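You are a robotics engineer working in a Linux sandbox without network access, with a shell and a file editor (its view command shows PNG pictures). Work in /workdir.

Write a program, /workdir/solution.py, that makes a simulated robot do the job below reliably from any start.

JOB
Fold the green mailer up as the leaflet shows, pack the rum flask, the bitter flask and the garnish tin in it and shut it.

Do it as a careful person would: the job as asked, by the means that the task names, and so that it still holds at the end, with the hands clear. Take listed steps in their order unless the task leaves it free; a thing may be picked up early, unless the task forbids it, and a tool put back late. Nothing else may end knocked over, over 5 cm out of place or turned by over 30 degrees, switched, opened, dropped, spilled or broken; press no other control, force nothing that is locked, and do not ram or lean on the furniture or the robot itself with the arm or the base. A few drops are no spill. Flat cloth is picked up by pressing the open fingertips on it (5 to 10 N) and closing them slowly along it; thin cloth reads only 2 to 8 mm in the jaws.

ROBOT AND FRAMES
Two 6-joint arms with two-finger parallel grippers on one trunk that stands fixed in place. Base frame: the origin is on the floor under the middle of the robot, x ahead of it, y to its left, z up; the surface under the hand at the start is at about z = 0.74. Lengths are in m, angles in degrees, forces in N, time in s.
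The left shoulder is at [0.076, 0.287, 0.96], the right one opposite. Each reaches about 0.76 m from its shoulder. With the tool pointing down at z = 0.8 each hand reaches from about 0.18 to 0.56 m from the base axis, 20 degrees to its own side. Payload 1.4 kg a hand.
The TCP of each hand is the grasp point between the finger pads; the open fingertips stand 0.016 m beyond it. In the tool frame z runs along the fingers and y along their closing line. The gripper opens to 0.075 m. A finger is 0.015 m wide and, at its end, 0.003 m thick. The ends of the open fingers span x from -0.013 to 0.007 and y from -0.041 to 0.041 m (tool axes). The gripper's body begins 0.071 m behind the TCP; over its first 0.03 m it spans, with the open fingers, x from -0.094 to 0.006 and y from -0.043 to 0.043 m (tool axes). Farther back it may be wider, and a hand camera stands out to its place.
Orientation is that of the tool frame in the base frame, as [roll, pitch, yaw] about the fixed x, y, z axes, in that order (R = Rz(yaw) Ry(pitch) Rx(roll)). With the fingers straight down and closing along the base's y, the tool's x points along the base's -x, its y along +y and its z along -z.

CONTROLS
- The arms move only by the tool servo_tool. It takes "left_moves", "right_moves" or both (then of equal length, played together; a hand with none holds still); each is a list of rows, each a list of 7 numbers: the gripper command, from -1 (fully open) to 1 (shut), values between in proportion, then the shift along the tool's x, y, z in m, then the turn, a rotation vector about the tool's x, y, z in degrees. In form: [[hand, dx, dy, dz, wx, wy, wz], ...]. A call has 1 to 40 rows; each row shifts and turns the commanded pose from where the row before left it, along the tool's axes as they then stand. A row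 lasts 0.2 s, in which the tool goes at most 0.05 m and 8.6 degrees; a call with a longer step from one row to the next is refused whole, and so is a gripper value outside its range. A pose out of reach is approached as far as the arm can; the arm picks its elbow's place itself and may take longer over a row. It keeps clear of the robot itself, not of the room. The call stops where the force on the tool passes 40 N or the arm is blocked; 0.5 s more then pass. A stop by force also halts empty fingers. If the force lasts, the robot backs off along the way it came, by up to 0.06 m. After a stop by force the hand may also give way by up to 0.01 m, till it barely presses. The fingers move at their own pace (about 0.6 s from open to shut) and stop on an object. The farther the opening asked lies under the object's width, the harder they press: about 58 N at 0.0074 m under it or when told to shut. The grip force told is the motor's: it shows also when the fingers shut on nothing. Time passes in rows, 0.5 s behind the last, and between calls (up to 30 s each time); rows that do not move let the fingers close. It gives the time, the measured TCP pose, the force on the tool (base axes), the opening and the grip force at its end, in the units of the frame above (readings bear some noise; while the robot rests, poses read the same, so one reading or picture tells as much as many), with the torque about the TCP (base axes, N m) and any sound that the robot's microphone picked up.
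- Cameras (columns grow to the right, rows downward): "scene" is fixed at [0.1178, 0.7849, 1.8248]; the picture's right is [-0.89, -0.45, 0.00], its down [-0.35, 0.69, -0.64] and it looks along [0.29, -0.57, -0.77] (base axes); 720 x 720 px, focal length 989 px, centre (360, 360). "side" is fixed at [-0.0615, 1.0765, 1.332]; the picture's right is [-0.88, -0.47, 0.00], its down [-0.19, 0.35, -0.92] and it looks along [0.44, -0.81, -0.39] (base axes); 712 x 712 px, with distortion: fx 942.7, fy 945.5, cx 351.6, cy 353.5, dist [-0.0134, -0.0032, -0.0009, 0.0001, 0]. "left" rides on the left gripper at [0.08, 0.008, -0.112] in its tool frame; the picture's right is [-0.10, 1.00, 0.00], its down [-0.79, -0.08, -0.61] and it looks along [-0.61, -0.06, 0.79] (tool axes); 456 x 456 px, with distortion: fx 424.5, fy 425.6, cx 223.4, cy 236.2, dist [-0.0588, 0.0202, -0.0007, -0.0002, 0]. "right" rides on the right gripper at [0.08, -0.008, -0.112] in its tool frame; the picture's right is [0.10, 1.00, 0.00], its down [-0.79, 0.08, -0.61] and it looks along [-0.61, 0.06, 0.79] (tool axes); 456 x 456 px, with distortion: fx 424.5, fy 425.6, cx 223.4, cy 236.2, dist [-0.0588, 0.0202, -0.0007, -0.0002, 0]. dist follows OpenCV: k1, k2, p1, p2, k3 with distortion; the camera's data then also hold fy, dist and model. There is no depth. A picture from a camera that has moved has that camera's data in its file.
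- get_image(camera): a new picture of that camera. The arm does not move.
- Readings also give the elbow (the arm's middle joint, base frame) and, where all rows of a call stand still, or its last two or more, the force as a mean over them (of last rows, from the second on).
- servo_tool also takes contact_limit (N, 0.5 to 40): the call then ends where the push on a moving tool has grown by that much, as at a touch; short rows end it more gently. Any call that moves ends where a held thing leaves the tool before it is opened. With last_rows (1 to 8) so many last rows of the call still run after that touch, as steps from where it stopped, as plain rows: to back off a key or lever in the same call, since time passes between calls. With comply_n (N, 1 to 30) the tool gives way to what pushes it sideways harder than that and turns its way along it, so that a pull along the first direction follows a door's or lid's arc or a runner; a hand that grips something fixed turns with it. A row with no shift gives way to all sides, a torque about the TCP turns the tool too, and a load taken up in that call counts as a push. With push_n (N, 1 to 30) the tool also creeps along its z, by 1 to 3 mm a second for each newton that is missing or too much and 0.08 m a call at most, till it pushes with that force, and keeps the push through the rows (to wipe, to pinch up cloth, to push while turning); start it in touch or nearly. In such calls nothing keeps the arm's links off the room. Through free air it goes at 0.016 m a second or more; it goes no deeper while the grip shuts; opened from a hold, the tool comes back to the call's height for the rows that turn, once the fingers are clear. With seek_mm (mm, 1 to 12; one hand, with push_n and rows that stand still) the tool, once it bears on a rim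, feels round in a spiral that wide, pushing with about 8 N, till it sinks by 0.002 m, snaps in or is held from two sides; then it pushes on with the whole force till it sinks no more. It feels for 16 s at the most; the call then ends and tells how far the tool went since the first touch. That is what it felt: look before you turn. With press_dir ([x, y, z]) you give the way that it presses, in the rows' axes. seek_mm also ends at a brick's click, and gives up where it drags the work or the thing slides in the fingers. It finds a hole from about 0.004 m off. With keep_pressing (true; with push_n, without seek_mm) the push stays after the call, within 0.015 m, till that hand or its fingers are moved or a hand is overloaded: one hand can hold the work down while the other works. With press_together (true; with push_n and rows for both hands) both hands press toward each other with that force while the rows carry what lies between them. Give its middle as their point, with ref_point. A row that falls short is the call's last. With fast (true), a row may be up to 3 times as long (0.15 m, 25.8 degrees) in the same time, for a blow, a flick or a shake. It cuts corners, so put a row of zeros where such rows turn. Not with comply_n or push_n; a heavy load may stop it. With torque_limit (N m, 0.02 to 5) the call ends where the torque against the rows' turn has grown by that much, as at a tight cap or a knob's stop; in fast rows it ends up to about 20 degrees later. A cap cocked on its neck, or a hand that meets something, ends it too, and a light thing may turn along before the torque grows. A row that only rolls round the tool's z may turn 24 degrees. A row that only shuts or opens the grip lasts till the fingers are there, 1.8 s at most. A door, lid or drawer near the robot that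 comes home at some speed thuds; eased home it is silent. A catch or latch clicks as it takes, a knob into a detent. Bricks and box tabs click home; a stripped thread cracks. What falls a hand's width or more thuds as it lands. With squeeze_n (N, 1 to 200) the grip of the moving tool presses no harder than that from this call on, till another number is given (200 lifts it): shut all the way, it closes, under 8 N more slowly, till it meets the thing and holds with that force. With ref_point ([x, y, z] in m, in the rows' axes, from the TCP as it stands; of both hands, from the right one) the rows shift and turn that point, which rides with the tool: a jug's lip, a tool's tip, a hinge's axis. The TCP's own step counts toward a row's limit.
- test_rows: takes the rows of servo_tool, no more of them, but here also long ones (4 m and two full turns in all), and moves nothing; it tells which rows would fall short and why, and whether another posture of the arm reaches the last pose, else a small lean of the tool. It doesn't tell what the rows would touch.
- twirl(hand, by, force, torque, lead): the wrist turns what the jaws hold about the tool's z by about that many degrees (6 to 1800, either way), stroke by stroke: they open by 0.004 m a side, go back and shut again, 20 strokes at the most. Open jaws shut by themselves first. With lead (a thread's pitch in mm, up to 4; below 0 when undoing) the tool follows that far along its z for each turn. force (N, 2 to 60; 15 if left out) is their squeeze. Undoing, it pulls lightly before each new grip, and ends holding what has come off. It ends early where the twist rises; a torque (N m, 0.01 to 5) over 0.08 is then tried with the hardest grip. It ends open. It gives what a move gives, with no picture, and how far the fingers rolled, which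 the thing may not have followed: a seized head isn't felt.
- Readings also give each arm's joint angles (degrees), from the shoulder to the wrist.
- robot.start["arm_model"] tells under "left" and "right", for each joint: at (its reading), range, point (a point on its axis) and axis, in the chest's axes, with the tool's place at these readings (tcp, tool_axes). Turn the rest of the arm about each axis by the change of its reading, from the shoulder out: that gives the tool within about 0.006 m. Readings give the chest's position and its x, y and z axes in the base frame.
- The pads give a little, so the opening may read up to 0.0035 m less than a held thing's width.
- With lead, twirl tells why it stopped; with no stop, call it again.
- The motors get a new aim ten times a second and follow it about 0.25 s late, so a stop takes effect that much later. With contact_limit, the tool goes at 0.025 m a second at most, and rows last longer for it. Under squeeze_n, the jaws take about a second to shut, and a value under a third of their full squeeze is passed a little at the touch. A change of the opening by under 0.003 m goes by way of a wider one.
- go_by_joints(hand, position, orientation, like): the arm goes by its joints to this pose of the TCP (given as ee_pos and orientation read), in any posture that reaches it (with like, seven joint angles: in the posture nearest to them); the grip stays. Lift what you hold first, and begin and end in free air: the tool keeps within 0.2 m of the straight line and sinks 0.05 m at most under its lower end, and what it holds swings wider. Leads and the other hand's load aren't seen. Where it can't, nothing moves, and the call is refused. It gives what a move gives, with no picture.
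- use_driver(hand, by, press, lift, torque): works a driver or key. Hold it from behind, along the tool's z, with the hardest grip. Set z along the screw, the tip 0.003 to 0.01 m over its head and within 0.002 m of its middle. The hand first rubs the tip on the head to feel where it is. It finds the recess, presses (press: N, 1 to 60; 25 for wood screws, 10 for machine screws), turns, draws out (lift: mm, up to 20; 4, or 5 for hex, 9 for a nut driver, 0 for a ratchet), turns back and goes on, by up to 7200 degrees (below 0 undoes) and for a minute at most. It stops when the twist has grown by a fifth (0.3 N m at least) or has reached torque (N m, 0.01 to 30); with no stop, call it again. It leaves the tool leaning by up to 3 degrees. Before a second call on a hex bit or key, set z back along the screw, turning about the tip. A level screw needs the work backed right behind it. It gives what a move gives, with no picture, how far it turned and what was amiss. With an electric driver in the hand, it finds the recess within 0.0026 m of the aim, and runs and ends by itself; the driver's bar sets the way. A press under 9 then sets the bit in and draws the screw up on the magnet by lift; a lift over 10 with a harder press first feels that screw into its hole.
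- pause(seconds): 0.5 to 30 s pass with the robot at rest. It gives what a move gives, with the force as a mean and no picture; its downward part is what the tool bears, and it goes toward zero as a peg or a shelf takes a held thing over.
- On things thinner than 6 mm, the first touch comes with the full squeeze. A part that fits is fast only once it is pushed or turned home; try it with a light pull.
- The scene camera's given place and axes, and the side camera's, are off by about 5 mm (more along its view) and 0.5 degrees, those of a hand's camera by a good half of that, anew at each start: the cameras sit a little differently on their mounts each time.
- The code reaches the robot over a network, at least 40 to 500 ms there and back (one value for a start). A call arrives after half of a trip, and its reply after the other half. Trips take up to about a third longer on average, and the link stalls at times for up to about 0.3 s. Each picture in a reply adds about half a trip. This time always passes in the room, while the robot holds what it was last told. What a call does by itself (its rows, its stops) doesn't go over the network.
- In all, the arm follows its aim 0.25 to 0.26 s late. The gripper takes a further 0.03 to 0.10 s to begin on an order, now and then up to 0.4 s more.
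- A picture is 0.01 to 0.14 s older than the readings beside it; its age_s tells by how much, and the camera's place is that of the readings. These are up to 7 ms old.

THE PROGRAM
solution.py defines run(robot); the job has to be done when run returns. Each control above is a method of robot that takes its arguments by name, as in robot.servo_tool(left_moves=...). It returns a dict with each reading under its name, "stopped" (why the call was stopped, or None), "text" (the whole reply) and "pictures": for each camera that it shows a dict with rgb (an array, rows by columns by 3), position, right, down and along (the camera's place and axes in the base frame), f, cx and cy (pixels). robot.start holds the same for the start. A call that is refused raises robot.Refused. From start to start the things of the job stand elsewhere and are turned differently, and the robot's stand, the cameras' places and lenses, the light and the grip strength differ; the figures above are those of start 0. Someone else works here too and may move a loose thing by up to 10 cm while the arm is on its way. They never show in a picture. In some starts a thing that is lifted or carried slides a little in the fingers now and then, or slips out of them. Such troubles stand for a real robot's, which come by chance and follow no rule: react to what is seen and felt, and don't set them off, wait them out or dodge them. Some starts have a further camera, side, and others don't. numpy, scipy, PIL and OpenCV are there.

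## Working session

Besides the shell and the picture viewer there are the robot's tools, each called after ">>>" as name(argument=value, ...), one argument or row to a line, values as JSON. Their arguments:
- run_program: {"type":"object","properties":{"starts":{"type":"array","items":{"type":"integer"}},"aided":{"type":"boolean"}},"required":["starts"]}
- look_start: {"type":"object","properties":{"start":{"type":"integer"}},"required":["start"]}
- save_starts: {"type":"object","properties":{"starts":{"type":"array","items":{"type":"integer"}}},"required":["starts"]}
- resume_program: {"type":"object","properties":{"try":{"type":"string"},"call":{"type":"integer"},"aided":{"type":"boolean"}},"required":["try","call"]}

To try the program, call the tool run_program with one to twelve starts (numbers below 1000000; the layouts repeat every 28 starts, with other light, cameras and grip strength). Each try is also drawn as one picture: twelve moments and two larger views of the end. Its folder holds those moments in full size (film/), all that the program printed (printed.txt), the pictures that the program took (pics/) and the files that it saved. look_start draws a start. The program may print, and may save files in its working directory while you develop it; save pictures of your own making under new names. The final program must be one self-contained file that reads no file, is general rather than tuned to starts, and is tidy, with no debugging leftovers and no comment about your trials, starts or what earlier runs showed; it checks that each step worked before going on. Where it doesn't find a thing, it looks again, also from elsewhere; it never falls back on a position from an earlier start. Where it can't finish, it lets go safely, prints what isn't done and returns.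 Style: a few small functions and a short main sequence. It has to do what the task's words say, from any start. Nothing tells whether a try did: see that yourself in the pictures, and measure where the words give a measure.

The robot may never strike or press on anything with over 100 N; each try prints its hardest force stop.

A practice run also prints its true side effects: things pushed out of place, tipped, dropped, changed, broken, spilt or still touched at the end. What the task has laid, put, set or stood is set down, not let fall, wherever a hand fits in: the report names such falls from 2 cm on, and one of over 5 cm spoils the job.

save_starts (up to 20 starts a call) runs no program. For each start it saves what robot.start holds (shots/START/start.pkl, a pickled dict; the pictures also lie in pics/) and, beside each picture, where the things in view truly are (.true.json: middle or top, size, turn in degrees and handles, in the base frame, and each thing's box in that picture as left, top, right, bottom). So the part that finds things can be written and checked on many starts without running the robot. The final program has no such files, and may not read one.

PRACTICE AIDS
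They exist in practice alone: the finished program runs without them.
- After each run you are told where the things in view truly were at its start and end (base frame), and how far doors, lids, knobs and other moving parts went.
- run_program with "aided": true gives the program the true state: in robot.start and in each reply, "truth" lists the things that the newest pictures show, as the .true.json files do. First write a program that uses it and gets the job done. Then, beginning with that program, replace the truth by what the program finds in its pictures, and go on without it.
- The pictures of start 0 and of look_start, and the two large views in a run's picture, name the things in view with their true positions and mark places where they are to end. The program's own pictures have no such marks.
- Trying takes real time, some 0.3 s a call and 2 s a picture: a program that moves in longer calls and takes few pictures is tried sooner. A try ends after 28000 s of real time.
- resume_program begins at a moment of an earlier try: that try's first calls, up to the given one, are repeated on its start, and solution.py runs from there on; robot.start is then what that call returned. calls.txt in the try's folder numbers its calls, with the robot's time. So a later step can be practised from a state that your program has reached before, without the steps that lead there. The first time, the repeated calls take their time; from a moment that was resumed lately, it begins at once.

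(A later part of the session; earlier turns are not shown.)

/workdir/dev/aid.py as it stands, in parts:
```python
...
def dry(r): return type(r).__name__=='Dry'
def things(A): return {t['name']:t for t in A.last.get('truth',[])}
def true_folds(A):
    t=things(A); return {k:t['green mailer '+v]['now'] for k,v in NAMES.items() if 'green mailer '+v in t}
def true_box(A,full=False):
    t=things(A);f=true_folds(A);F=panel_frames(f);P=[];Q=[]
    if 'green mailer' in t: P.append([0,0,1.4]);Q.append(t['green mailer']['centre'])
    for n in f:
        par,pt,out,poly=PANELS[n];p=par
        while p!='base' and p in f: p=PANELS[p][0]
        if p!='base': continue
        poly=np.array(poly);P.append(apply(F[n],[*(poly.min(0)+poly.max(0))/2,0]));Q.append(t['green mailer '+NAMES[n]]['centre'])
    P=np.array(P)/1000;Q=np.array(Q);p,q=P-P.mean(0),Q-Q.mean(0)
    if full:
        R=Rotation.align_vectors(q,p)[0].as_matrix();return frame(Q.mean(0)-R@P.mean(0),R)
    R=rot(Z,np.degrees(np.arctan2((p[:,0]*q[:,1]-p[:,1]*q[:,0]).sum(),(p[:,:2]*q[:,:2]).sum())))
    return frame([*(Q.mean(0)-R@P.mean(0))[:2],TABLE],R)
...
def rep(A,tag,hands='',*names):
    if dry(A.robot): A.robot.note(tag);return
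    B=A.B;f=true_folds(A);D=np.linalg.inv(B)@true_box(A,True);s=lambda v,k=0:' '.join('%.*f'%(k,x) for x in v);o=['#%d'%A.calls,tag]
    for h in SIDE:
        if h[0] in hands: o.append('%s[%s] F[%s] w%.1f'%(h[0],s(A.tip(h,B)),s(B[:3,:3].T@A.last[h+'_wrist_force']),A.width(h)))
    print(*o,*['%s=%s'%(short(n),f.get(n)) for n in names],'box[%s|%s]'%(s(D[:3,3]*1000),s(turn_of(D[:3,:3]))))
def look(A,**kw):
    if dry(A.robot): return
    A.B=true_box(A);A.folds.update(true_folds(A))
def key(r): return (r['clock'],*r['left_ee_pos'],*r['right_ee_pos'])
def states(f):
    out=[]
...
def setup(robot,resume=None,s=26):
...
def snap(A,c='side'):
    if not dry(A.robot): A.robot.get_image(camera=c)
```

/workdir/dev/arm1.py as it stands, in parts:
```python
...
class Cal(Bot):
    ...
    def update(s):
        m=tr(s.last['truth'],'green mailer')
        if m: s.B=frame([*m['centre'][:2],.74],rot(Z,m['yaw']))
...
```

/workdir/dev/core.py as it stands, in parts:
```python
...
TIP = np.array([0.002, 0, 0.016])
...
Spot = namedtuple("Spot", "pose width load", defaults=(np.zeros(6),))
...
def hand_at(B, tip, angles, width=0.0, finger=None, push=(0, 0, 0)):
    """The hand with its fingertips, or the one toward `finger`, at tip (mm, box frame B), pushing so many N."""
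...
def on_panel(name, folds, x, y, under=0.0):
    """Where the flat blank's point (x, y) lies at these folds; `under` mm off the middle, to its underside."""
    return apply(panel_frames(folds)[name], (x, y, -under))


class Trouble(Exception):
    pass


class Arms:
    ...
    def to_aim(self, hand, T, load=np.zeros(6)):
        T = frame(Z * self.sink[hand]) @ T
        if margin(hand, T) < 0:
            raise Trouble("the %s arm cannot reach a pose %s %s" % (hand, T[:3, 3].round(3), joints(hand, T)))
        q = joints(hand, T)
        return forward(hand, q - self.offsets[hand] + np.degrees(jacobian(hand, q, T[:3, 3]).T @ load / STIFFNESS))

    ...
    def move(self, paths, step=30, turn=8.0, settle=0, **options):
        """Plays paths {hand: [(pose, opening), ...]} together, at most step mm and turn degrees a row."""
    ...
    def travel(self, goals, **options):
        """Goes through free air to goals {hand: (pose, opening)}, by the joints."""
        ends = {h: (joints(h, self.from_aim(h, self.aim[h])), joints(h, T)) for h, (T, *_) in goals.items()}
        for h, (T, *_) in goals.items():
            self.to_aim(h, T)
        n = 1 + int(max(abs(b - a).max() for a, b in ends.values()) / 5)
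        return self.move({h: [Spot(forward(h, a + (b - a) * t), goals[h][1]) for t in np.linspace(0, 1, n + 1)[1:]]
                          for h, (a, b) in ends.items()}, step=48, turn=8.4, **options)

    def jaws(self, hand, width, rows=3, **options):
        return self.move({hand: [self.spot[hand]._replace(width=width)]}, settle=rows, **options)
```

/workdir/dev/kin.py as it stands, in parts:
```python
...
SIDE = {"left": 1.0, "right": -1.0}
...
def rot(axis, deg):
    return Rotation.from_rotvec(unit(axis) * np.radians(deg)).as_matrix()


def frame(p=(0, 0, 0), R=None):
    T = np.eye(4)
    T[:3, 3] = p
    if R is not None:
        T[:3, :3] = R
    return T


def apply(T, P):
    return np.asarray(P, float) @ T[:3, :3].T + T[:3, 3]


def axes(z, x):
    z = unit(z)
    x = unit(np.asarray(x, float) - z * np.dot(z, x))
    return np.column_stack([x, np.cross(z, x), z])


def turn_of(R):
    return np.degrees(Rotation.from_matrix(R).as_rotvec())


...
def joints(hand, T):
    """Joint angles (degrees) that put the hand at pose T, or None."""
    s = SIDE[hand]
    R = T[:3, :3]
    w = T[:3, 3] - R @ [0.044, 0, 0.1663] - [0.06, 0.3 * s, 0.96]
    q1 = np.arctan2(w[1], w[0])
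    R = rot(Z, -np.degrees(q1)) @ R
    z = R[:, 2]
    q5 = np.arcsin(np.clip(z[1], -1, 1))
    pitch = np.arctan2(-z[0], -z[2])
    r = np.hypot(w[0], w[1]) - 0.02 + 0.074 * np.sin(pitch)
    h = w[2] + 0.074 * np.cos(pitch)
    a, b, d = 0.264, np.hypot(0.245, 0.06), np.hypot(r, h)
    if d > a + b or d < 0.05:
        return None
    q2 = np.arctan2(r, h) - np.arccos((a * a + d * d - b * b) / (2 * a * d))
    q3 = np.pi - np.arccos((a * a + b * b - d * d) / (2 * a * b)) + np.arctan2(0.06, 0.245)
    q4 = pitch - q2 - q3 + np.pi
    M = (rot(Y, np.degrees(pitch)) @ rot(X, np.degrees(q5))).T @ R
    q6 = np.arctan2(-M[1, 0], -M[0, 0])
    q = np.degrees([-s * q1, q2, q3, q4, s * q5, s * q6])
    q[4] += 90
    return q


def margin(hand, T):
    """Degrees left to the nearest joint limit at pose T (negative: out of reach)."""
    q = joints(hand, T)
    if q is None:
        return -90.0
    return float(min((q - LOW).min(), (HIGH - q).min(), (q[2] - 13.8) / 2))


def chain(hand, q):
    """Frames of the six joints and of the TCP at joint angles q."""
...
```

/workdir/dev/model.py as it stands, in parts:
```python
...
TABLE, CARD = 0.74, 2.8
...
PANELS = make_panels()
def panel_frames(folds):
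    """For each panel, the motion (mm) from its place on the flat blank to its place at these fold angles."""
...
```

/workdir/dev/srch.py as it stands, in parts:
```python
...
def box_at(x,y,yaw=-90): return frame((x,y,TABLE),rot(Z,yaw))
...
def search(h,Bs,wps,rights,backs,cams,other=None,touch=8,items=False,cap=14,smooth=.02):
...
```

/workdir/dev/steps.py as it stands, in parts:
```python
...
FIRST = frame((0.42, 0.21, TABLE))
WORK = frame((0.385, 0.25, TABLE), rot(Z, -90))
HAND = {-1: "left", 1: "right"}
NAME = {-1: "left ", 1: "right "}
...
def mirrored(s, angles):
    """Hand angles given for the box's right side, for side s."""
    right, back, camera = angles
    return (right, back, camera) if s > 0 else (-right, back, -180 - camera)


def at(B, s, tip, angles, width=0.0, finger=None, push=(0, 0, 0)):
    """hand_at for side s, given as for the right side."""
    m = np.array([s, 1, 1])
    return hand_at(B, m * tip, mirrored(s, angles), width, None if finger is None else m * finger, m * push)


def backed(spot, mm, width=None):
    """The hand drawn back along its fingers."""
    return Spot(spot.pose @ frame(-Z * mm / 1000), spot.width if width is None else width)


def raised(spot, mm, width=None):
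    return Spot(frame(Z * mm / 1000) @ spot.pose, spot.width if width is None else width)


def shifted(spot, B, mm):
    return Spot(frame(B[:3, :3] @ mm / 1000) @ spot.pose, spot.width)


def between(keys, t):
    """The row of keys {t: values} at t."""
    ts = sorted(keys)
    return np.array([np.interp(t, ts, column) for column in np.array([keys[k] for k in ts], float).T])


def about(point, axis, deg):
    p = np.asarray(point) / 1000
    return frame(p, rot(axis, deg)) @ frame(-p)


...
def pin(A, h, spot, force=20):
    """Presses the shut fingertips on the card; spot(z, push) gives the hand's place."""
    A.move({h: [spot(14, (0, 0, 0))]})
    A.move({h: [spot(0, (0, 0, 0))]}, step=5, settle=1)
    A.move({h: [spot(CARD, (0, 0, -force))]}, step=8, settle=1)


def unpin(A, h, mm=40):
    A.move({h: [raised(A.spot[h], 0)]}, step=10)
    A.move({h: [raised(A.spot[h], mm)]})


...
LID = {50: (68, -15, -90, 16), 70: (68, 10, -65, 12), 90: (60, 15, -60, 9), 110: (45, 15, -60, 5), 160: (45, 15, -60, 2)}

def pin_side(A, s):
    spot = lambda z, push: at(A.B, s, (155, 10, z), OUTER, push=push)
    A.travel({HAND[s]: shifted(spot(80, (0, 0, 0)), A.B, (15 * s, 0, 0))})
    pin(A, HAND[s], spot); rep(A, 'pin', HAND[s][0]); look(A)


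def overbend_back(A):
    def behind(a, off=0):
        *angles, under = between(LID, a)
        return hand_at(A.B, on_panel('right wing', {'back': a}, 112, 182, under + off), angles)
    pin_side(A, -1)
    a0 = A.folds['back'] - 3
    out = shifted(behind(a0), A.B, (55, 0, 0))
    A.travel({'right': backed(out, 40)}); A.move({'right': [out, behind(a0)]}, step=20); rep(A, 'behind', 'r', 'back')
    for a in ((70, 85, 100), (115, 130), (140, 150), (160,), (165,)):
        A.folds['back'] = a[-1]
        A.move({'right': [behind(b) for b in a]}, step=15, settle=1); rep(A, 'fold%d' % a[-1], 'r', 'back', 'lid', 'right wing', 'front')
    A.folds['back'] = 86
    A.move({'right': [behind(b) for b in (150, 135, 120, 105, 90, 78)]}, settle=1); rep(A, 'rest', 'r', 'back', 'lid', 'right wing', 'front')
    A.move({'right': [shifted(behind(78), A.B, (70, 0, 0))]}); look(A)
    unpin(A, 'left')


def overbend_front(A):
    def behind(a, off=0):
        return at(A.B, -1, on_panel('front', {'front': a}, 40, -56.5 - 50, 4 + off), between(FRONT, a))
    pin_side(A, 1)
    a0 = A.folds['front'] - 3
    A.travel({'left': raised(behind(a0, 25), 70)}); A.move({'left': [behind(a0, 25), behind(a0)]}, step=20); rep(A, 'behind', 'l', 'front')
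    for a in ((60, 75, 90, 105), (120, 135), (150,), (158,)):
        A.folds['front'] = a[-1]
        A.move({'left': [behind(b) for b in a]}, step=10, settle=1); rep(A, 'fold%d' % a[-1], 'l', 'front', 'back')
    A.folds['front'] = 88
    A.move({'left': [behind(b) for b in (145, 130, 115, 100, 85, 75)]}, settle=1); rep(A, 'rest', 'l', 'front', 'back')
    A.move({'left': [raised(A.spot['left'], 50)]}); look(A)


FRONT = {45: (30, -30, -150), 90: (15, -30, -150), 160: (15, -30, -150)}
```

```bash
cd /workdir; python3 - <<'E'
s=open('dev/core.py').read()
s=s.replace('''class Trouble(''','''def eased(hand, T, slack=2.0):
    """Pose T, tilted about the fingertips by as little as it takes to bring it within the arm's reach."""
    tip = apply(T, TIP)
    turns = [frame(tip, rot(k * a, 1.5)) @ frame(-tip) for a in (X, Y, Z) for k in (1, -1)]
    for _ in range(25):
        if margin(hand, T) >= slack:
            break
        T = max((turn @ T for turn in turns), key=lambda U: margin(hand, U))
    return T


class Trouble(''')
s=s.replace("        T = frame(Z * self.sink[hand]) @ T\n","        T = eased(hand, frame(Z * self.sink[hand]) @ T)\n")
s=s.replace("joints(h, T)) for h, (T, *_) in goals.items()}","joints(h, eased(h, T))) for h, (T, *_) in goals.items()}")
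open('dev/core.py','w').write(s)
s=open('dev/kin.py').read()
s=s.replace('''    if d > a + b or d < 0.05:
        return None
    q2 = np.arctan2(r, h) - np.arccos((a * a + d * d - b * b) / (2 * a * d))
    q3 = np.pi - np.arccos((a * a + b * b - d * d) / (2 * a * b)) + np.arctan2(0.06, 0.245)
''','''    over, d = max(0.0, d - a - b + 1e-6), np.clip(d, 0.05, a + b - 1e-6)
    q2 = np.arctan2(r, h) - np.arccos((a * a + d * d - b * b) / (2 * a * d))
    q3 = np.pi - np.arccos((a * a + b * b - d * d) / (2 * a * b)) + np.arctan2(0.06, 0.245) - 10 * over
''').replace('''"""Joint angles (degrees) that put the hand at pose T, or None."""''','''"""Joint angles (degrees) that put the hand at pose T; the elbow is overstretched where it is too far."""''').replace('''    if q is None:
        return -90.0
''','').replace("(q[2] - 13.8) / 2))","(q[2] - 20) / 2))")
open('dev/kin.py','w').write(s)
s=open('dev/steps.py').read()
s=s[:s.index('def overbend_back')]+'''def overbend_back(A):
    def behind(a, x=100, y=182, off=0, force=0):
        *angles, under = between(LID, a)
        n = np.array([0, -np.sin(np.radians(a)), np.cos(np.radians(a))])
        return hand_at(A.B, on_panel('lid', {'back': a}, x, y, under + off), angles, push=force * n)
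    pin_side(A, -1)
    a0 = A.folds['back'] - 3
    out = shifted(behind(a0), A.B, (65, 0, 0))
    A.travel({'right': backed(out, 40)}); A.move({'right': [out, behind(a0)]}, step=20); rep(A, 'behind', 'r', 'back')
    A.folds['back'] = 135
    A.move({'right': [behind(b) for b in (70, 85, 100, 115, 126, 136)]}, step=15); A.move({'right': [behind(136, 72, 126)]}, step=12)
    for top in (155, 160, 165, 170):
        A.folds['back'] = top
        A.move({'right': [behind(b, 72, 126, 0, 4 + (b - 136) / 5) for b in np.linspace(136, top, 4)]}, step=6, settle=1); rep(A, 'fold%d' % top, 'r', 'back', 'lid', 'right back ear')
        A.folds['back'] = 86
        A.move({'right': [behind(b, 72, 126) for b in (140, 125, 110, 95, 80)] + [behind(78, 72, 126, 4)]}, settle=1); snap(A); rep(A, 'rest', 'r', 'back', 'lid', 'right wing', 'right back ear')
        look(A)
        if A.folds['back'] > 85: break
        A.move({'right': [behind(b, 72, 126) for b in (95, 110, 125)]}, step=15)
    A.move({'right': [shifted(behind(78, 72, 126, 4), A.B, (100, 5, 10))]})
    unpin(A, 'left')


FRONT = {45: (0, -25, 180), 70: (0, -35, 180), 90: (0, -40, 180)}


def overbend_front(A):
    def behind(a, off=0, force=0):
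        n = np.array([0, np.sin(np.radians(a)), np.cos(np.radians(a))])
        return hand_at(A.B, on_panel('front', {'front': a}, 75, -56.5 - 52, 3 + off), between(FRONT, a), push=force * n)
    pin_side(A, 1)
    a0 = A.folds['front'] - 3
    A.travel({'left': raised(behind(a0, 22), 70)}); A.move({'left': [behind(a0, 22), behind(a0)]}, step=20); rep(A, 'behind', 'l', 'front')
    for top in (155, 160, 165, 170):
        A.folds['front'] = top
        A.move({'left': [behind(b, 0, min(b - a0, 60) / 12) for b in np.linspace(a0, top, 9)[1:]]}, step=10, settle=1); rep(A, 'fold%d' % top, 'l', 'front', 'right front ear')
        A.folds['front'] = 88
        A.move({'left': [behind(b) for b in (145, 130, 115, 100, 85, 75)]}, settle=1); snap(A); rep(A, 'rest', 'l', 'front', 'back')
        look(A); a0 = 75
        if A.folds['front'] > 85: break
    A.move({'left': [raised(A.spot['left'], 60)]})
    unpin(A, 'right', 70)


EARS = {"back": {0: (42, 0, -100), 30: (40, -15, -110), 60: (30, -40, -110), 90: (25, -40, -115), 120: (15, -40, -120),
                 140: (10, -45, -125), 158: (5, -50, -135)},
        "front": {60: (15, -40, -135), 90: (25, -35, -135), 120: (30, -30, -135), 140: (40, -25, -135), 158: (45, -15, -125)}}


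def pin_base(A, s):
    spot = lambda z, push: at(A.B, s, (-15, -3, z), (33, 0, 0), push=push)
    A.travel({HAND[s]: shifted(spot(100, (0, 0, 0)), A.B, (25 * s, -5, 0))})
    pin(A, HAND[s], spot); rep(A, 'pin', HAND[s][0]); look(A)


def fold_ear(A, s, wall):
    h, ear, k = HAND[s], NAME[s] + wall + ' ear', 1 if wall == 'back' else -1
    def behind(a, off=0):
        tip = on_panel(ear, {wall: A.folds[wall], ear: a}, s * 137, k * 73.5, 4 + off)
        return hand_at(A.B, tip, mirrored(s, between(EARS[wall], a)))
    out = shifted(behind(0, 8), A.B, (40 * s, 0, 0))
    A.travel({h: raised(out, 70)}); A.move({h: [out, behind(0, 8)]}, step=20); rep(A, 'behind', h[0], ear)
    for a in ((0, 20, 40, 60), (80, 100, 120), (135, 150), (165,), (180,)):
        A.folds[ear] = min(a[-1], 170)
        A.move({h: [behind(b) for b in a]}, step=10, settle=1); rep(A, 'fold%d' % a[-1], h[0], ear, wall)
    A.folds[ear] = 95
    A.move({h: [behind(b) for b in (160, 140, 120, 100, 80)] + [behind(75, 4)]}, step=15)
    A.move({h: [shifted(A.spot[h], A.B, (25 * s, 0, 70))]}); snap(A); rep(A, 'rest', '', ear, wall); look(A)
'''
s=s.replace("(0.385, 0.25, TABLE)","(0.385, 0.245, TABLE)")
open('dev/steps.py','w').write(s)
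s=open('dev/aid.py').read()
s=s.replace("if not dry(A.robot): A.robot.get_image(camera=c)","if not dry(A.robot): A.last['truth']=list({t['name']:t for t in A.last['truth']+A.robot.get_image(camera=c)['truth']}.values())")
s=s.replace("    A.B=true_box(A);A.folds.update(true_folds(A))","    A.folds.update(true_folds(A))\n    try: A.B=true_box(A)\n    except Exception: print('no box')")
s=s.replace("    t=things(A);f=true_folds(A);F=panel_frames(f);P=[];Q=[]","    t=things(A);f=true_folds(A);F=panel_frames(f);P=[];Q=[];\n    if len([n for n in f if PANELS[n][0]=='base'])+('green mailer' in t)<2: return A.B")
s=s.replace("    P=np.array(P)/1000;Q=np.array(Q);p,q","    full=full and len(P)>3\n    P=np.array(P)/1000;Q=np.array(Q);p,q")
open('dev/aid.py','w').write(s)
E
cat > solution.py <<'E'
import sys; sys.path[:0]=['/workdir/dev']
from steps import *
def probe(A):
    if dry(A.robot): return
    rng=np.random.default_rng(0);out=[]
    A.travel({'left':Spot(frame((.33,.3,.92),axes(-Z,Y)),0),'right':Spot(frame((.33,-.3,.92),axes(-Z,-Y)),0)})
    while len(out)<250:
        h=rng.choice(['left','right']);s=SIDE[h]
        T=hand_at(np.eye(4),(rng.uniform(220,360),s*rng.uniform(-150,400),rng.uniform(745,850)),(-rng.uniform(0,55),s*rng.uniform(-20,50),rng.uniform(0,360))).pose
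        if margin(h,T)<5: continue
        F=chain(h,joints(h,T))
        if not .1<min(F[3][0,3],F[4][0,3])<.24: continue
        D=np.linalg.inv(A.aim[h])@T
        r=A.robot.test_rows(**{h+'_moves':[[1,*map(float,D[:3,3]),*map(float,turn_of(D[:3,:3]))]]});out.append((h,T,r['text']))
    pickle.dump(out,open('probe.pkl','wb'))
def run(robot):
    A=setup(robot,(32,82))
    overbend_back(A)
    overbend_front(A)
    pin_base(A,-1)
    fold_ear(A,1,'back');fold_ear(A,1,'front')
    unpin(A,'left',110)
    pin_base(A,1)
    fold_ear(A,-1,'back');fold_ear(A,-1,'front')
    unpin(A,'right',110)
    probe(A)
E
python3 dev/dry.py | awk 'NF>2'
```

```text
  13 behind rjoint:7
  21 fold155 rjoint:5
  23 rest rjoint:4 r/lid:1 r/right wing:0
  32 pin r/right wing:8
  38 behind l/lid:1 l/flap:1 l/left wing:1
  41 fold155 hands:-9
  43 rest hands:-2
  52 pin l/lid:1 l/flap:1 r/right wing:8
  58 fold60 r/right wing:3
  60 fold120 hands:-18
  62 fold150 hands:-19 r/front:6 r/right front ear:5
  63 fold165 hands:-19
  64 fold180 hands:-19 r/lid:3 r/right wing:2
  68 rest hands:-19 r/front:8 r/right front ear:6
  76 fold120 hands:2
  77 fold150 hands:-1 r/front:6 r/right front ear:7
  78 fold165 hands:-4 r/front:6 r/right front ear:6
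  80 fold180 hands:-4 r/front:5 r/right front ear:6
  83 rest hands:-2 r/front:5 r/right front ear:6
  94 pin hands:-20 l/lid:1 l/flap:1 rjoint:3 r/flap:7
  99 behind ljoint:2 hands:-20 l/lid:1 l/flap:0 l/left wing:1
 102 fold60 ljoint:8 l/left wing:5
 104 fold120 hands:0 l/left wing:7
 105 fold150 hands:-18
 107 fold165 hands:-18
 108 fold180 hands:-19 l/lid:1 l/left wing:1
 111 rest hands:-19 l/left wing:7
 121 fold165 l/front:5 l/left front ear:5
 123 fold180 l/front:3 l/left front ear:5
 126 rest l/front:7 l/left front ear:7
 128 end rjoint:3
```

```bash
cd /workdir; python3 - <<'E'
s=open('dev/steps.py').read()
s=s.replace('''def pin_side(A, s):
''','''def hover(A, s):
    """Takes a hand to its waiting place beside the box, clear of the standing lid."""
    A.travel({HAND[s]: at(A.B, s, (175, -25, 110), (25, -15, -75))})


def pin_side(A, s):
    hover(A, s)
''').replace("    A.travel({HAND[s]: shifted(spot(80, (0, 0, 0)), A.B, (15 * s, 0, 0))})\n","    A.travel({HAND[s]: shifted(spot(60, (0, 0, 0)), A.B, (15 * s, 0, 0))})\n")
s=s.replace("(-15, -3, z), (33, 0, 0)","(22, -3, z), (35, 0, 0)").replace("shifted(spot(100, (0, 0, 0)), A.B, (25 * s, -5, 0))})","shifted(spot(80, (0, 0, 0)), A.B, (50 * s, -5, 0))})")
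s=s.replace('''    unpin(A, 'left')


FRONT''','''    unpin(A, 'left'); hover(A, -1)


FRONT''').replace("    unpin(A, 'right', 70)\n","    unpin(A, 'right', 70); hover(A, 1)\n")
s=s.replace("(100, 5, 10))]})","(110, 5, 10))]})")
s=s.replace("def fold_ear(","""def unpin_base(A, s):
    unpin(A, HAND[s], 15); A.move({HAND[s]: [shifted(A.spot[HAND[s]], A.B, (45 * s, -5, 70))]}); hover(A, s)


def fold_ear(""")
s=s.replace("A.B, (25 * s, 0, 70))]}); snap","A.B, (25 * s, 0, 70))]}); hover(A, s); snap")
open('dev/steps.py','w').write(s)
s=open('solution.py').read()
s=s.replace("unpin(A,'left',110)","unpin_base(A,-1)").replace("unpin(A,'right',110)","unpin_base(A,1)")
open('solution.py','w').write(s)
E
python3 dev/dry.py | awk 'NF>2'
```

```text
  14 behind rjoint:7
  22 fold155 rjoint:5
  24 rest rjoint:4 r/lid:1 r/right wing:0
  36 pin r/right wing:8
  42 behind l/lid:8 l/flap:6
  44 fold155 hands:-9
  46 rest hands:-2
  58 pin hands:-14 l/lid:1 l/flap:1 l/left wing:1 r/right wing:8
  64 fold60 r/right wing:3
  67 fold150 hands:-2 r/front:6 r/right front ear:5
  69 fold165 hands:-9
  70 fold180 hands:-11 r/lid:3 r/right wing:2
  76 rest hands:-7 r/front:8 r/right front ear:6
  87 fold150 r/front:6 r/right front ear:7
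  88 fold165 r/front:6 r/right front ear:6
  89 fold180 r/front:5 r/right front ear:6
  95 rest r/front:5 r/right front ear:6
 108 pin l/lid:1 l/flap:1 l/left wing:1 rjoint:7
 113 behind ljoint:2
 115 fold60 ljoint:8 l/left wing:5
 117 fold120 l/left wing:7
 119 fold150 hands:-0
 120 fold165 hands:-5
 121 fold180 hands:-6 l/lid:1 l/left wing:1
 127 rest hands:-4 l/left wing:7
 138 fold165 l/front:5 l/left front ear:5
 139 fold180 l/front:3 l/left front ear:5
 146 rest l/front:7 l/left front ear:7
 152 end rjoint:7
```

```bash
cd /workdir; sed -i 's/(175, -25, 110), (25, -15, -75)/(185, -20, 110), (20, -12, -15)/; s/(22, -3, z), (35, 0, 0)/(42, -3, z), (30, 0, 0)/; s/a}, 75, -56.5 - 52/a}, 62, -56.5 - 52/' dev/steps.py; python3 dev/dry.py | awk 'NF>2'
```

```text
  15 behind rjoint:7
  23 fold155 rjoint:5
  25 rest rjoint:4 r/lid:1 r/right wing:0
  42 pin r/right wing:8 l/left wing:7
  50 fold155 hands:-5
  52 rest hands:1
  65 pin hands:-17 l/lid:2 l/flap:1 l/left wing:0 r/right wing:8
  73 fold60 r/right wing:3
  77 fold150 hands:8 r/front:6 r/right front ear:5
  78 fold165 hands:2
  79 fold180 hands:-1 r/lid:3 r/right wing:2
  87 rest hands:3 r/front:8 r/right front ear:6
 100 fold150 r/front:6 r/right front ear:7
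 101 fold165 r/front:6 r/right front ear:6
 102 fold180 r/front:5 r/right front ear:6
 111 rest r/front:5 r/right front ear:6
 120 pin l/lid:2 l/flap:1 l/left wing:1 rjoint:5
 126 behind ljoint:2
 128 fold60 ljoint:8 l/left wing:5
 130 fold120 l/left wing:7
 133 fold165 hands:3
 134 fold180 hands:1 l/lid:1 l/left wing:1
 142 rest hands:4 l/left wing:7
 156 fold165 l/front:5 l/left front ear:5
 157 fold180 l/front:3 l/left front ear:5
 166 rest l/front:7 l/left front ear:7
 170 end rjoint:5
```

```bash
cd /workdir/dev; cat > t2.py <<'E'
from srch import *
from steps import *
Bs=[box_at(.395,.255),box_at(.375,.235),box_at(.385,.245)]
for s in (1,-1):
  for tip in ((50,10),(50,25),(65,20),(35,20)):
    fo={'back':88,'front':88};
    if s>0: fo.update({'right front ear':95,'right back ear':95})
    o=(on_panel('left back ear',{'back':88,'left back ear':160},-137,73,4)*(s,1,1),mirrored(-s,(5,-50,-135)))
    search(HAND[s],Bs,[dict(tip=(s*tip[0],tip[1],3),folds=fo,on=['base'],sign=-1)],s*np.arange(10,50,7),range(-32,-5,5),[mirrored(s,(0,0,c))[2] for c in (-30,-15,0,15,30)],other=o)
E
time python3 t2.py
```

```text
   [50 10  3] (24, -12, 0) 4 body ['', '', '']
   [50 25  3] (24, -27, -15) 2 body ['', '', '']
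   [65 20  3] (17, -22, -15) 2 body ['', '', '']
   [35 20  3] (31, -22, -15) 6 body ['', '', '']
   [-50  10   3] (-24, -17, -165) 1 body ['', '', '']
   [-50  25   3] (-38, -27, -165) 8 body ['', '', '']
   [-65  20   3] (-38, -22, -165) 8 body ['', '', '']
   [-35  20   3] (-31, -22, -165) 5 body ['', '', '']
real	0m23.130s
user	0m23.036s
sys	0m0.144s
```

```bash
cd /workdir; sed -i 's/(42, -3, z), (30, 0, 0)/(38, 20, z), (31, -23, -15)/; s/A.B, (50 \* s, -5, 0))})/A.B, (50 * s, -30, 0))})/; s/(45 \* s, -5, 70)/(45 * s, -30, 70)/' dev/steps.py; python3 dev/dry.py | awk 'NF>2' | grep -E "pin|hands|end"
```

```text
  42 pin r/right wing:8 l/left wing:7
  50 fold155 hands:-5
  52 rest hands:1
  65 pin hands:-18 l/front:8 r/right wing:8
  77 fold150 hands:3 r/front:6 r/right front ear:5
  78 fold165 hands:-1
  79 fold180 hands:-2 r/lid:3 r/right wing:2
  87 rest hands:-1 r/front:8 r/right front ear:6
 120 pin l/front:8 r/front:4
 132 fold150 hands:3
 133 fold165 hands:-0
 135 fold180 hands:0 l/lid:1 l/left wing:1
 143 rest hands:-0 l/left wing:7
 170 end r/front:4
```

>>> resume_program(
  try="032_start26",
  call=82,
  aided=true,
)

```text
start 26: the program crashed; ended at 332 s after 85 calls; force stops 0; side effects: gift box is still touched; picture: runs/034_start26/film.png
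truly, at the start (base frame, m): green mailer middle [0.434, 0.072, 0.741], turned -97.0 degrees; rum flask middle [0.603, -0.36, 0.76], turned 101.0 degrees; green mailer inside top [0.437, 0.071, 0.743], turned -97.0 degrees; bitter flask middle [0.585, -0.27, 0.76], turned 97.0 degrees; garnish tin middle [0.567, -0.18, 0.759], turned 104.0 degrees; green mailer front wall middle [0.346, 0.082, 0.741], turned to 0.0 degrees (shut 90.0, open 0.0); green mailer right front ear middle [0.334, -0.038, 0.741], turned to -0.0 degrees (shut 90.0, open 0.0); green mailer left front ear middle [0.361, 0.201, 0.741], turned to -0.0 degrees (shut 90.0, open 0.0); green mailer right outer wall middle [0.419, -0.058, 0.741], turned to -0.0 degrees (shut 90.0, open 0.0); green mailer right wall top middle [0.415, -0.092, 0.741], turned to 0.0 degrees (shut 90.0, open 0.0); green mailer right inner wall middle [0.411, -0.126, 0.741], turned to 0.0 degrees (shut 90.0, open 0.0); green mailer left outer wall middle [0.448, 0.201, 0.741], turned to -0.0 degrees (shut 90.0, open 0.0); green mailer back wall middle [0.521, 0.062, 0.741], turned to -0.0 degrees (shut 90.0, open 0.0); green mailer right back ear middle [0.506, -0.057, 0.741], turned to 0.0 degrees (shut 90.0, open 0.0); green mailer left wall top middle [0.452, 0.235, 0.741], turned to 0.0 degrees (shut 90.0, open 0.0); green mailer left inner wall middle [0.456, 0.269, 0.741], turned to 0.0 degrees (shut 90.0, open 0.0)
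truly, at the end (base frame, m): green mailer middle [0.469, 0.246, 0.741], turned -112.0 degrees; rum flask middle [0.614, -0.35, 0.76], turned 89.0 degrees; green mailer inside top [0.473, 0.245, 0.743], turned -112.0 degrees; bitter flask middle [0.615, -0.258, 0.76], turned 85.0 degrees; garnish tin middle [0.616, -0.166, 0.759], turned 92.0 degrees; green mailer right back ear middle [0.475, 0.142, 0.779], turned to 91.6 degrees (shut 90.0, open 0.0); green mailer back wall middle [0.533, 0.22, 0.771], turned to 67.5 degrees (shut 90.0, open 0.0); green mailer right front ear middle [0.396, 0.173, 0.777], turned to 88.4 degrees (shut 90.0, open 0.0); green mailer right outer wall middle [0.42, 0.126, 0.741], turned to 0.0 degrees (shut 90.0, open 0.0); green mailer front wall middle [0.409, 0.271, 0.772], turned to 74.8 degrees (shut 90.0, open 0.0); green mailer right wall top middle [0.407, 0.094, 0.742], turned to 0.9 degrees (shut 90.0, open 0.0); green mailer left front ear middle [0.452, 0.382, 0.77], turned to -5.9 degrees (shut 90.0, open 0.0); green mailer left inner wall middle [0.544, 0.43, 0.742], turned to -0.0 degrees (shut 90.0, open 0.0); green mailer left wall top middle [0.531, 0.399, 0.742], turned to 0.4 degrees (shut 90.0, open 0.0); green mailer lid middle [0.563, 0.208, 0.851], turned to 0.6 degrees (shut 90.0, open 0.0); green mailer left outer wall middle [0.518, 0.366, 0.742], turned to 0.1 degrees (shut 90.0, open 0.0)
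truly, parts that move: green mailer front wall turns from 90 (shut) to 0 (open) degrees: 0 at the start, 0 to 146.6 on the way, 74.8 at the end; green mailer right front ear turns from 90 (shut) to 0 (open) degrees: -0 at the start, -19.8 to 169.1 on the way, 88.4 at the end; green mailer left front ear turns from 90 (shut) to 0 (open) degrees: -0 at the start, -19.7 to -0 on the way, -5.9 at the end; green mailer right outer wall turns from 90 (shut) to 0 (open) degrees: -0 at the start, -0.1 to 0.5 on the way, 0 at the end; green mailer right wall top turns from 90 (shut) to 0 (open) degrees: 0 at the start, -0.1 to 1.1 on the way, 0.9 at the end; green mailer right inner wall turns from 90 (shut) to 0 (open) degrees: 0 at the start, 0 to 0 on the way, 0 at the end; green mailer left outer wall turns from 90 (shut) to 0 (open) degrees: -0 at the start, -0.1 to 0.5 on the way, 0.1 at the end; green mailer back wall turns from 90 (shut) to 0 (open) degrees: -0 at the start, -0.1 to 148 on the way, 67.5 at the end
 l[60 -72 52] F[-1 1 -2] w0.0 fr=78.5 bk=82.8 box[-2 16 -0|0 -0 -5]
#124 fold165 l[58 -0 28] F[2 -16 23] w0.0 fr=145.6 rfrE=-16.6 box[-1 20 -1|0 -0 -6]
#126 rest l[60 -72 52] F[0 1 -1] w0.0 fr=81.8 bk=82.1 box[-1 21 -0|0 -0 -6]
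#127 fold170 l[58 6 28] F[1 -13 19] w0.0 fr=146.6 rfrE=-19.8 box[-1 29 -0|0 -0 -9]
#129 rest l[60 -72 53] F[0 2 -2] w0.0 fr=83.8 bk=81.0 box[-1 29 -0|0 -0 -9]
#137 pin l[-40 17 -2] F[1 -1 18] w0.0 box[3 -1 -0|0 -0 -0]
#139 behind r[139 72 15] F[4 -3 2] w0.0 rbkE=-6.2 box[0 -0 -0|-0 -0 -0]
#140 fold60 r[122 28 25] F[1 1 1] w0.0 rbkE=50.1 bk=88.2 box[0 -0 -1|-0 -0 -0]
#141 fold120 r[79 22 25] F[10 -1 1] w0.0 rbkE=116.3 bk=87.2 box[0 -0 -1|-0 -0 -0]
#142 fold150 r[62 35 23] F[6 -0 1] w0.0 rbkE=149.9 bk=77.0 box[0 -0 -0|0 -0 -0]
#143 fold165 r[55 45 21] F[-11 1 -2] w0.0 rbkE=163.4 bk=75.7 box[0 -0 -0|0 -0 0]
#144 fold180 r[53 54 20] F[11 -4 2] w0.0 rbkE=172.0 bk=67.4 box[0 -0 0|0 -0 -0]
#148 rest rbkE=None bk=67.4 box[0 -0 -0|0 -0 -0]
#150 behind r[137 -69 18] F[5 0 1] w0.0 rfrE=-0.5 box[-0 0 -0|0 -0 -0]
#151 fold60 r[120 -26 21] F[4 -2 1] w0.0 rfrE=51.0 fr=83.3 box[-0 0 -0|-0 -0 -0]
#152 fold120 r[79 -18 22] F[5 -1 0] w0.0 rfrE=112.5 fr=79.6 box[-0 0 -0|0 -0 -0]
#153 fold150 r[61 -30 22] F[3 -1 1] w0.0 rfrE=140.0 fr=78.6 box[0 0 -0|0 0 0]
#154 fold165 r[55 -40 22] F[0 0 2] w0.0 rfrE=156.6 fr=77.3 box[-0 0 -0|0 -0 0]
#155 fold180 r[52 -49 21] F[3 0 2] w0.0 rfrE=169.1 fr=74.8 box[-0 0 -0|0 -0 0]
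#159 rest rfrE=88.5 fr=74.8 box[-0 0 -0|0 -0 -0]
#167 pin r[39 20 -1] F[2 -3 24] w0.0 box[-2 1 -0|0 0 0]
Traceback (most recent call last):
  File "solution.py", line 24, in run
    fold_ear(A,-1,'back');fold_ear(A,-1,'front')
    ~~~~~~~~^^^^^^^^^^^^^
  File "/workdir/dev/steps.py", line 238, in fold_ear
    A.travel({h: raised(out, 70)}); A.move({h: [out, behind(0, 8)]}, step=20); rep(A, 'behind', h[0], ear)
    ~~~~~~~~^^^^^^^^^^^^^^^^^^^^^^
  File "/workdir/dev/core.py", line 109, in travel
    self.to_aim(h, T)
    ~~~~~~~~~~~^^^^^^
  File "/workdir/dev/core.py", line 67, in to_aim
    raise Trouble("the %s arm cannot reach a pose %s %s" % (hand, T[:3, 3].round(3), joints(hand, T)))
core.Trouble: the left arm cannot reach a pose [0.602 0.391 0.836] [-18.86705965  79.9164992   -6.37402875 103.51012053  48.08711721
 -43.01513775]
```

```bash
cd /workdir; cat runs/$(ls runs | tail -1)/printed.txt | head -24
```

```text
resume left [ 0.4  0.2 -2.5]
resume right [1.  1.6 0.6]
#87 pin l[-159 10 -2] F[-3 5 16] w0.0 box[0 -0 -0|0 0 -0]
#89 behind r[100 155 84] F[6 -8 2] w0.0 bk=51.4 box[-0 0 1|0 -1 0]
#92 fold155 r[63 5 41] F[1 4 10] w0.0 bk=142.0 lid=2.1 rbkE=-10.0 box[-0 -1 0|-0 0 -0]
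#94 rest r[71 88 70] F[3 -6 2] w0.0 bk=78.6 lid=1.4 rwing=1.5 rbkE=-0.7 box[-0 -1 0|0 -0 -0]
#96 fold160 r[61 4 39] F[2 3 12] w0.0 bk=144.0 lid=1.3 rbkE=-14.6 box[0 -1 -0|-1 0 -0]
#98 rest r[72 87 69] F[6 -10 2] w0.0 bk=80.3 lid=1.3 rwing=1.3 rbkE=-2.9 box[0 -1 0|-0 -0 -0]
#100 fold165 r[58 3 36] F[2 3 13] w0.0 bk=145.4 lid=1.1 rbkE=-18.2 box[-0 -1 0|-0 -0 -0]
#102 rest r[72 88 70] F[3 -4 2] w0.0 bk=82.7 lid=1.1 rwing=1.4 rbkE=-5.9 box[0 -1 0|-0 -0 -0]
#104 fold170 r[57 2 33] F[-1 4 17] w0.0 bk=147.9 lid=1.0 rbkE=-24.5 box[0 -1 -0|-0 -0 -0]
#106 rest r[72 87 70] F[3 -5 1] w0.0 bk=85.1 lid=1.0 rwing=1.4 rbkE=-9.3 box[0 -1 0|-0 -0 -0]
#115 pin r[157 10 -1] F[1 -0 20] w0.0 box[-0 -0 0|-0 0 0]
#117 behind l[61 -96 37] F[2 -2 -5] w0.0 fr=50.5 box[-0 0 -0|0 -0 0]
#118 fold155 l[58 -10 31] F[2 -12 15] w0.0 fr=142.4 rfrE=-9.8 box[-1 9 -0|0 -0 -2]
#120 rest l[60 -71 52] F[1 0 -2] w0.0 fr=73.4 bk=84.0 box[-1 10 -1|0 -0 -3]
#121 fold160 l[57 -4 31] F[1 -11 15] w0.0 fr=143.7 rfrE=-13.1 box[-1 16 -0|0 -0 -5]
#123 rest l[60 -72 52] F[-1 1 -2] w0.0 fr=78.5 bk=82.8 box[-2 16 -0|0 -0 -5]
#124 fold165 l[58 -0 28] F[2 -16 23] w0.0 fr=145.6 rfrE=-16.6 box[-1 20 -1|0 -0 -6]
#126 rest l[60 -72 52] F[0 1 -1] w0.0 fr=81.8 bk=82.1 box[-1 21 -0|0 -0 -6]
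#127 fold170 l[58 6 28] F[1 -13 19] w0.0 fr=146.6 rfrE=-19.8 box[-1 29 -0|0 -0 -9]
#129 rest l[60 -72 53] F[0 2 -2] w0.0 fr=83.8 bk=81.0 box[-1 29 -0|0 -0 -9]
#137 pin l[-40 17 -2] F[1 -1 18] w0.0 box[3 -1 -0|0 -0 -0]
#139 behind r[139 72 15] F[4 -3 2] w0.0 rbkE=-6.2 box[0 -0 -0|-0 -0 -0]
```

```bash
cd /workdir; python3 - <<'E'
s=open('dev/steps.py').read()
s=s[:s.index('def overbend_back')]+'''def behind_lid(A, a, x=100, y=182, off=0, force=0):
    *angles, under = between(LID, a)
    return hand_at(A.B, on_panel('lid', {'back': a}, x, y, under + off), angles, push=(0, 0, -force))


def overbend_back(A):
    pin_side(A, -1)
    a0 = A.folds['back'] - 3
    out = shifted(behind_lid(A, a0), A.B, (65, 0, 0))
    A.travel({'right': backed(out, 40)}); A.move({'right': [out, behind_lid(A, a0)]}, step=20); rep(A, 'behind', 'r', 'back')
    A.folds['back'] = 135
    A.move({'right': [behind_lid(A, b) for b in (70, 85, 100, 115, 126, 136)]}, step=15); A.move({'right': [behind_lid(A, 136, 72, 126)]}, step=12)
    A.folds['back'] = 150
    A.move({'right': [behind_lid(A, b, 72, 126, 0, f) for b, f in ((143, 6), (150, 13), (154, 22))]}, step=6, settle=5); rep(A, 'fold', 'r', 'back', 'lid', 'right back ear')
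    A.folds['back'] = 86
    A.move({'right': [behind_lid(A, b, 72, 126) for b in (150, 140, 125, 110, 95, 80)] + [behind_lid(A, 78, 72, 126, 4)]}, step=15)
    A.move({'right': [shifted(A.spot['right'], A.B, (110, 5, 10))]})
    unpin(A, 'left'); hover(A, -1); hover(A, 1); snap(A); rep(A, 'rest', '', 'back', 'lid', 'right wing', 'right back ear'); look(A)


def hold_front(A, s, force=10):
    """Pinches the front wall toward side s, stands it up and presses the box on the table with it."""
    h, th = HAND[s], A.folds['front']
    R = lambda a, t, w=0, f=0: at(A.B, s, on_panel('front', {'front': a}, 45, -56.5 - 40), (30, -t, 0), w, push=(0, 0, -f))
    lean = min(90 - th, 20)
    A.travel({h: backed(R(th, lean, 40), 55)}); A.move({h: [R(th, lean, 40)]}, step=15, settle=1)
    A.jaws(h, 0, squeeze_n=200); rep(A, 'clamp', h[0], 'front')
    A.move({h: [R(90 - lean, lean), R(80, 10), R(88, 2)]}, step=12, settle=1)
    A.folds['front'] = 88; look(A)
    A.move({h: [R(88, 2, 0, force)]}, step=8, settle=1); rep(A, 'held', h[0], 'front'); look(A)


EARS = {"back": {0: (42, 0, -100), 30: (40, -15, -110), 60: (30, -40, -110), 90: (25, -40, -115), 120: (15, -40, -120),
                 140: (10, -45, -125), 158: (5, -50, -135)},
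        "front": {60: (15, -40, -135), 90: (25, -35, -135), 120: (30, -30, -135), 140: (40, -25, -135), 158: (45, -15, -125)}}


def fold_ear(A, s, wall):
    h, ear, k = HAND[s], NAME[s] + wall + ' ear', 1 if wall == 'back' else -1
    def behind(a, off=0):
        tip = on_panel(ear, {wall: A.folds[wall], ear: a}, s * 137, k * 70.5, 4 + off)
        return hand_at(A.B, tip, mirrored(s, between(EARS[wall], a)))
    a0 = min(A.folds[ear], 0)
    out = shifted(behind(a0, 8), A.B, (40 * s, 0, 0))
    A.travel({h: raised(out, 70)}); A.move({h: [out, behind(a0, 8)]}, step=20); rep(A, 'behind', h[0], ear)
    for a in ((0, 20, 40, 60, 80, 100, 120), (135, 150, 165), (178,)):
        A.folds[ear] = min(a[-1], 170)
        A.move({h: [behind(b) for b in a]}, step=10, settle=1); rep(A, 'fold%d' % a[-1], h[0], ear, wall)
    A.folds[ear] = 95
    A.move({h: [behind(b) for b in (160, 140, 120, 100, 80)] + [behind(75, 4)]}, step=15)
    A.move({h: [shifted(A.spot[h], A.B, (25 * s, 0, 70))]}); hover(A, s); snap(A); rep(A, 'rest', '', ear, wall); look(A)


def stand_back(A):
    a0 = A.folds['back'] - 4
    out = shifted(behind_lid(A, a0), A.B, (65, 0, 0))
    A.travel({'right': backed(out, 40)}); A.move({'right': [out, behind_lid(A, a0)]}, step=20)
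    A.move({'right': [behind_lid(A, b) for b in (90, 103)]}, step=10, settle=2); snap(A); rep(A, 'pushed', 'r', 'back', 'lid', 'right back ear')
    A.folds['back'] = 85
    A.move({'right': [behind_lid(A, b) for b in (90, 75)]}, step=10); A.move({'right': [shifted(A.spot['right'], A.B, (85, 0, 0))]})
    hover(A, 1); snap(A); rep(A, 'rest', '', 'back', 'right back ear', 'right front ear'); look(A)
'''
open('dev/steps.py','w').write(s)
E
cat > dev/probe.py <<'E'
from steps import *
def probe(A):
    if dry(A.robot): return
    rng=np.random.default_rng(0);out=[]
    A.travel({'left':Spot(frame((.3,.5,.95),axes(-Z+X*.3,Y)),0),'right':Spot(frame((.33,-.3,.92),axes(-Z,-Y)),0)})
    while len(out)<200:
        h='right';s=SIDE[h]
        T=hand_at(np.eye(4),(rng.uniform(220,360),s*rng.uniform(-150,300),rng.uniform(745,850)),(-rng.uniform(0,55),s*rng.uniform(-20,50),rng.uniform(0,360))).pose
        if margin(h,T)<5: continue
        F=chain(h,joints(h,T))
        if not .1<min(F[3][0,3],F[4][0,3])<.24: continue
        D=np.linalg.inv(A.aim[h])@T
        r=A.robot.test_rows(**{h+'_moves':[[1,*map(float,D[:3,3]),*map(float,turn_of(D[:3,:3]))]]});out.append((h,T,r['text']))
    pickle.dump(out,open('probe.pkl','wb'))
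E
cat > solution.py <<'E'
import sys; sys.path[:0]=['/workdir/dev']
from steps import *
def run(robot):
    A=setup(robot,(32,82))
    overbend_back(A)
    hold_front(A,-1)
    fold_ear(A,1,'back');fold_ear(A,1,'front')
    stand_back(A)
E
python3 dev/dry.py | awk 'NF>2'
```

```text
  15 behind rjoint:7
  24 fold rjoint:5
  36 rest rjoint:4 r/lid:1 r/right back ear:1 r/right wing:0 l/left wing:7
  52 fold120 r/right wing:3
  54 fold165 r/front:8 r/right front ear:5
  55 fold178 r/lid:4 r/right wing:4
  63 rest r/front:8 r/right front ear:5
  76 fold165 r/front:5 r/right front ear:6
  77 fold178 r/front:4 r/right front ear:5
  85 rest r/front:4 r/right front ear:4
  92 pushed rjoint:7
  98 rest rjoint:6
```

```bash
cd /workdir; cat >> dev/steps.py <<'E'


def polar(x, z, r, deg):
    return np.array([x + r * np.cos(np.radians(deg)), 0, z + r * np.sin(np.radians(deg))])


def tip_box(A, s, edge, deg):
    """The holding hand tips the box over its far edge, so that side s rises."""
    h = HAND[-s]; held = A.spot[h]
    A.move({h: [Spot(held.pose, 0)]}, step=8)
    A.move({h: [Spot(A.B @ about((-s * edge, 0, 0), Y, -s * deg) @ np.linalg.inv(A.B) @ held.pose, 0)]}, step=8, settle=1)
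    return held


def roll_side(A, s):
    h, n = HAND[s], NAME[s]; N = (n + 'outer', n + 'top', n + 'inner'); y = np.array([0, -10, 0])
    P = lambda tip, lean, front, w=0: at(A.B, s, tip + y, (lean, -front, -90), w, -X)
    A.travel({h: P((275, 0, 60), 50, 15)}); A.move({h: [P((265, 0, 12), 55, 15)]})
    held = tip_box(A, s, *((230, 5) if s > 0 else (100, 7))); rep(A, 'tipped', 'lr', 'front', *N)
    A.move({h: [P((208, 0, 10), 55, 15)]}, step=15)
    A.move({HAND[-s]: [Spot(held.pose, 0), held]}, step=8, settle=1); rep(A, 'under', 'lr', 'front', *N)
    for a in ((12, 20, 30, 45), (60, 75, 90, 100)):
        A.folds[N[0]] = min(90, a[-1] - 5)
        A.move({h: [P(polar(98.2, 1.4, 110, b), 55 - b * .25, 15 + b * .15) for b in a]}, step=15); rep(A, 'up%d' % a[-1], h[0], *N, 'back', n + 'back ear', n + 'front ear')
    snap(A)
    ROLL = ((118, 46, 30, 0), (125, 46, 30, 62), (150, 46, 30, 62), (178, 46, 30, 60), (200, 45, 26, 55), (222, 44, 20, 44), (248, 42, 10, 26), (262, 42, 2, 16))
    for k in (ROLL[:2], ROLL[2:4], ROLL[4:6], ROLL[6:]):
        A.folds.update({N[1]: min(90, k[-1][0] - 90), N[2]: max(0, k[-1][0] - 180)})
        A.move({h: [P(polar(95, 66, r, b), lean, 30, w) for b, r, lean, w in k]}, step=8, settle=2); snap(A); rep(A, 'roll%d' % k[-1][0], h[0], *N, 'back', 'front')
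    A.move({h: [at(A.B, s, (95, -10, 24), (0, -30, -90))]}, settle=4); snap(A); rep(A, 'squeezed', h[0], *N, 'back', 'front'); print([l for l in A.last['text'].split('\n') if 'ound' in l])
    A.jaws(h, 30); A.move({h: [backed(A.spot[h], 70)]}); hover(A, s); snap(A); rep(A, 'free', '', *N, 'back', 'front')
E
cat >> solution.py <<'E'
    roll_side(A,1)
E
python3 dev/dry.py | awk 'NF>2' | tail -12
```

```text
  15 behind rjoint:7
  24 fold rjoint:5
  36 rest rjoint:4 r/lid:1 r/right back ear:1 r/right wing:0 l/left wing:7
  52 fold120 r/right wing:3
  54 fold165 r/front:8 r/right front ear:5
  55 fold178 r/lid:4 r/right wing:4
  63 rest r/front:8 r/right front ear:5
  76 fold165 r/front:5 r/right front ear:6
  77 fold178 r/front:4 r/right front ear:5
  85 rest r/front:4 r/right front ear:4
  92 pushed rjoint:7
  98 rest rjoint:6
```

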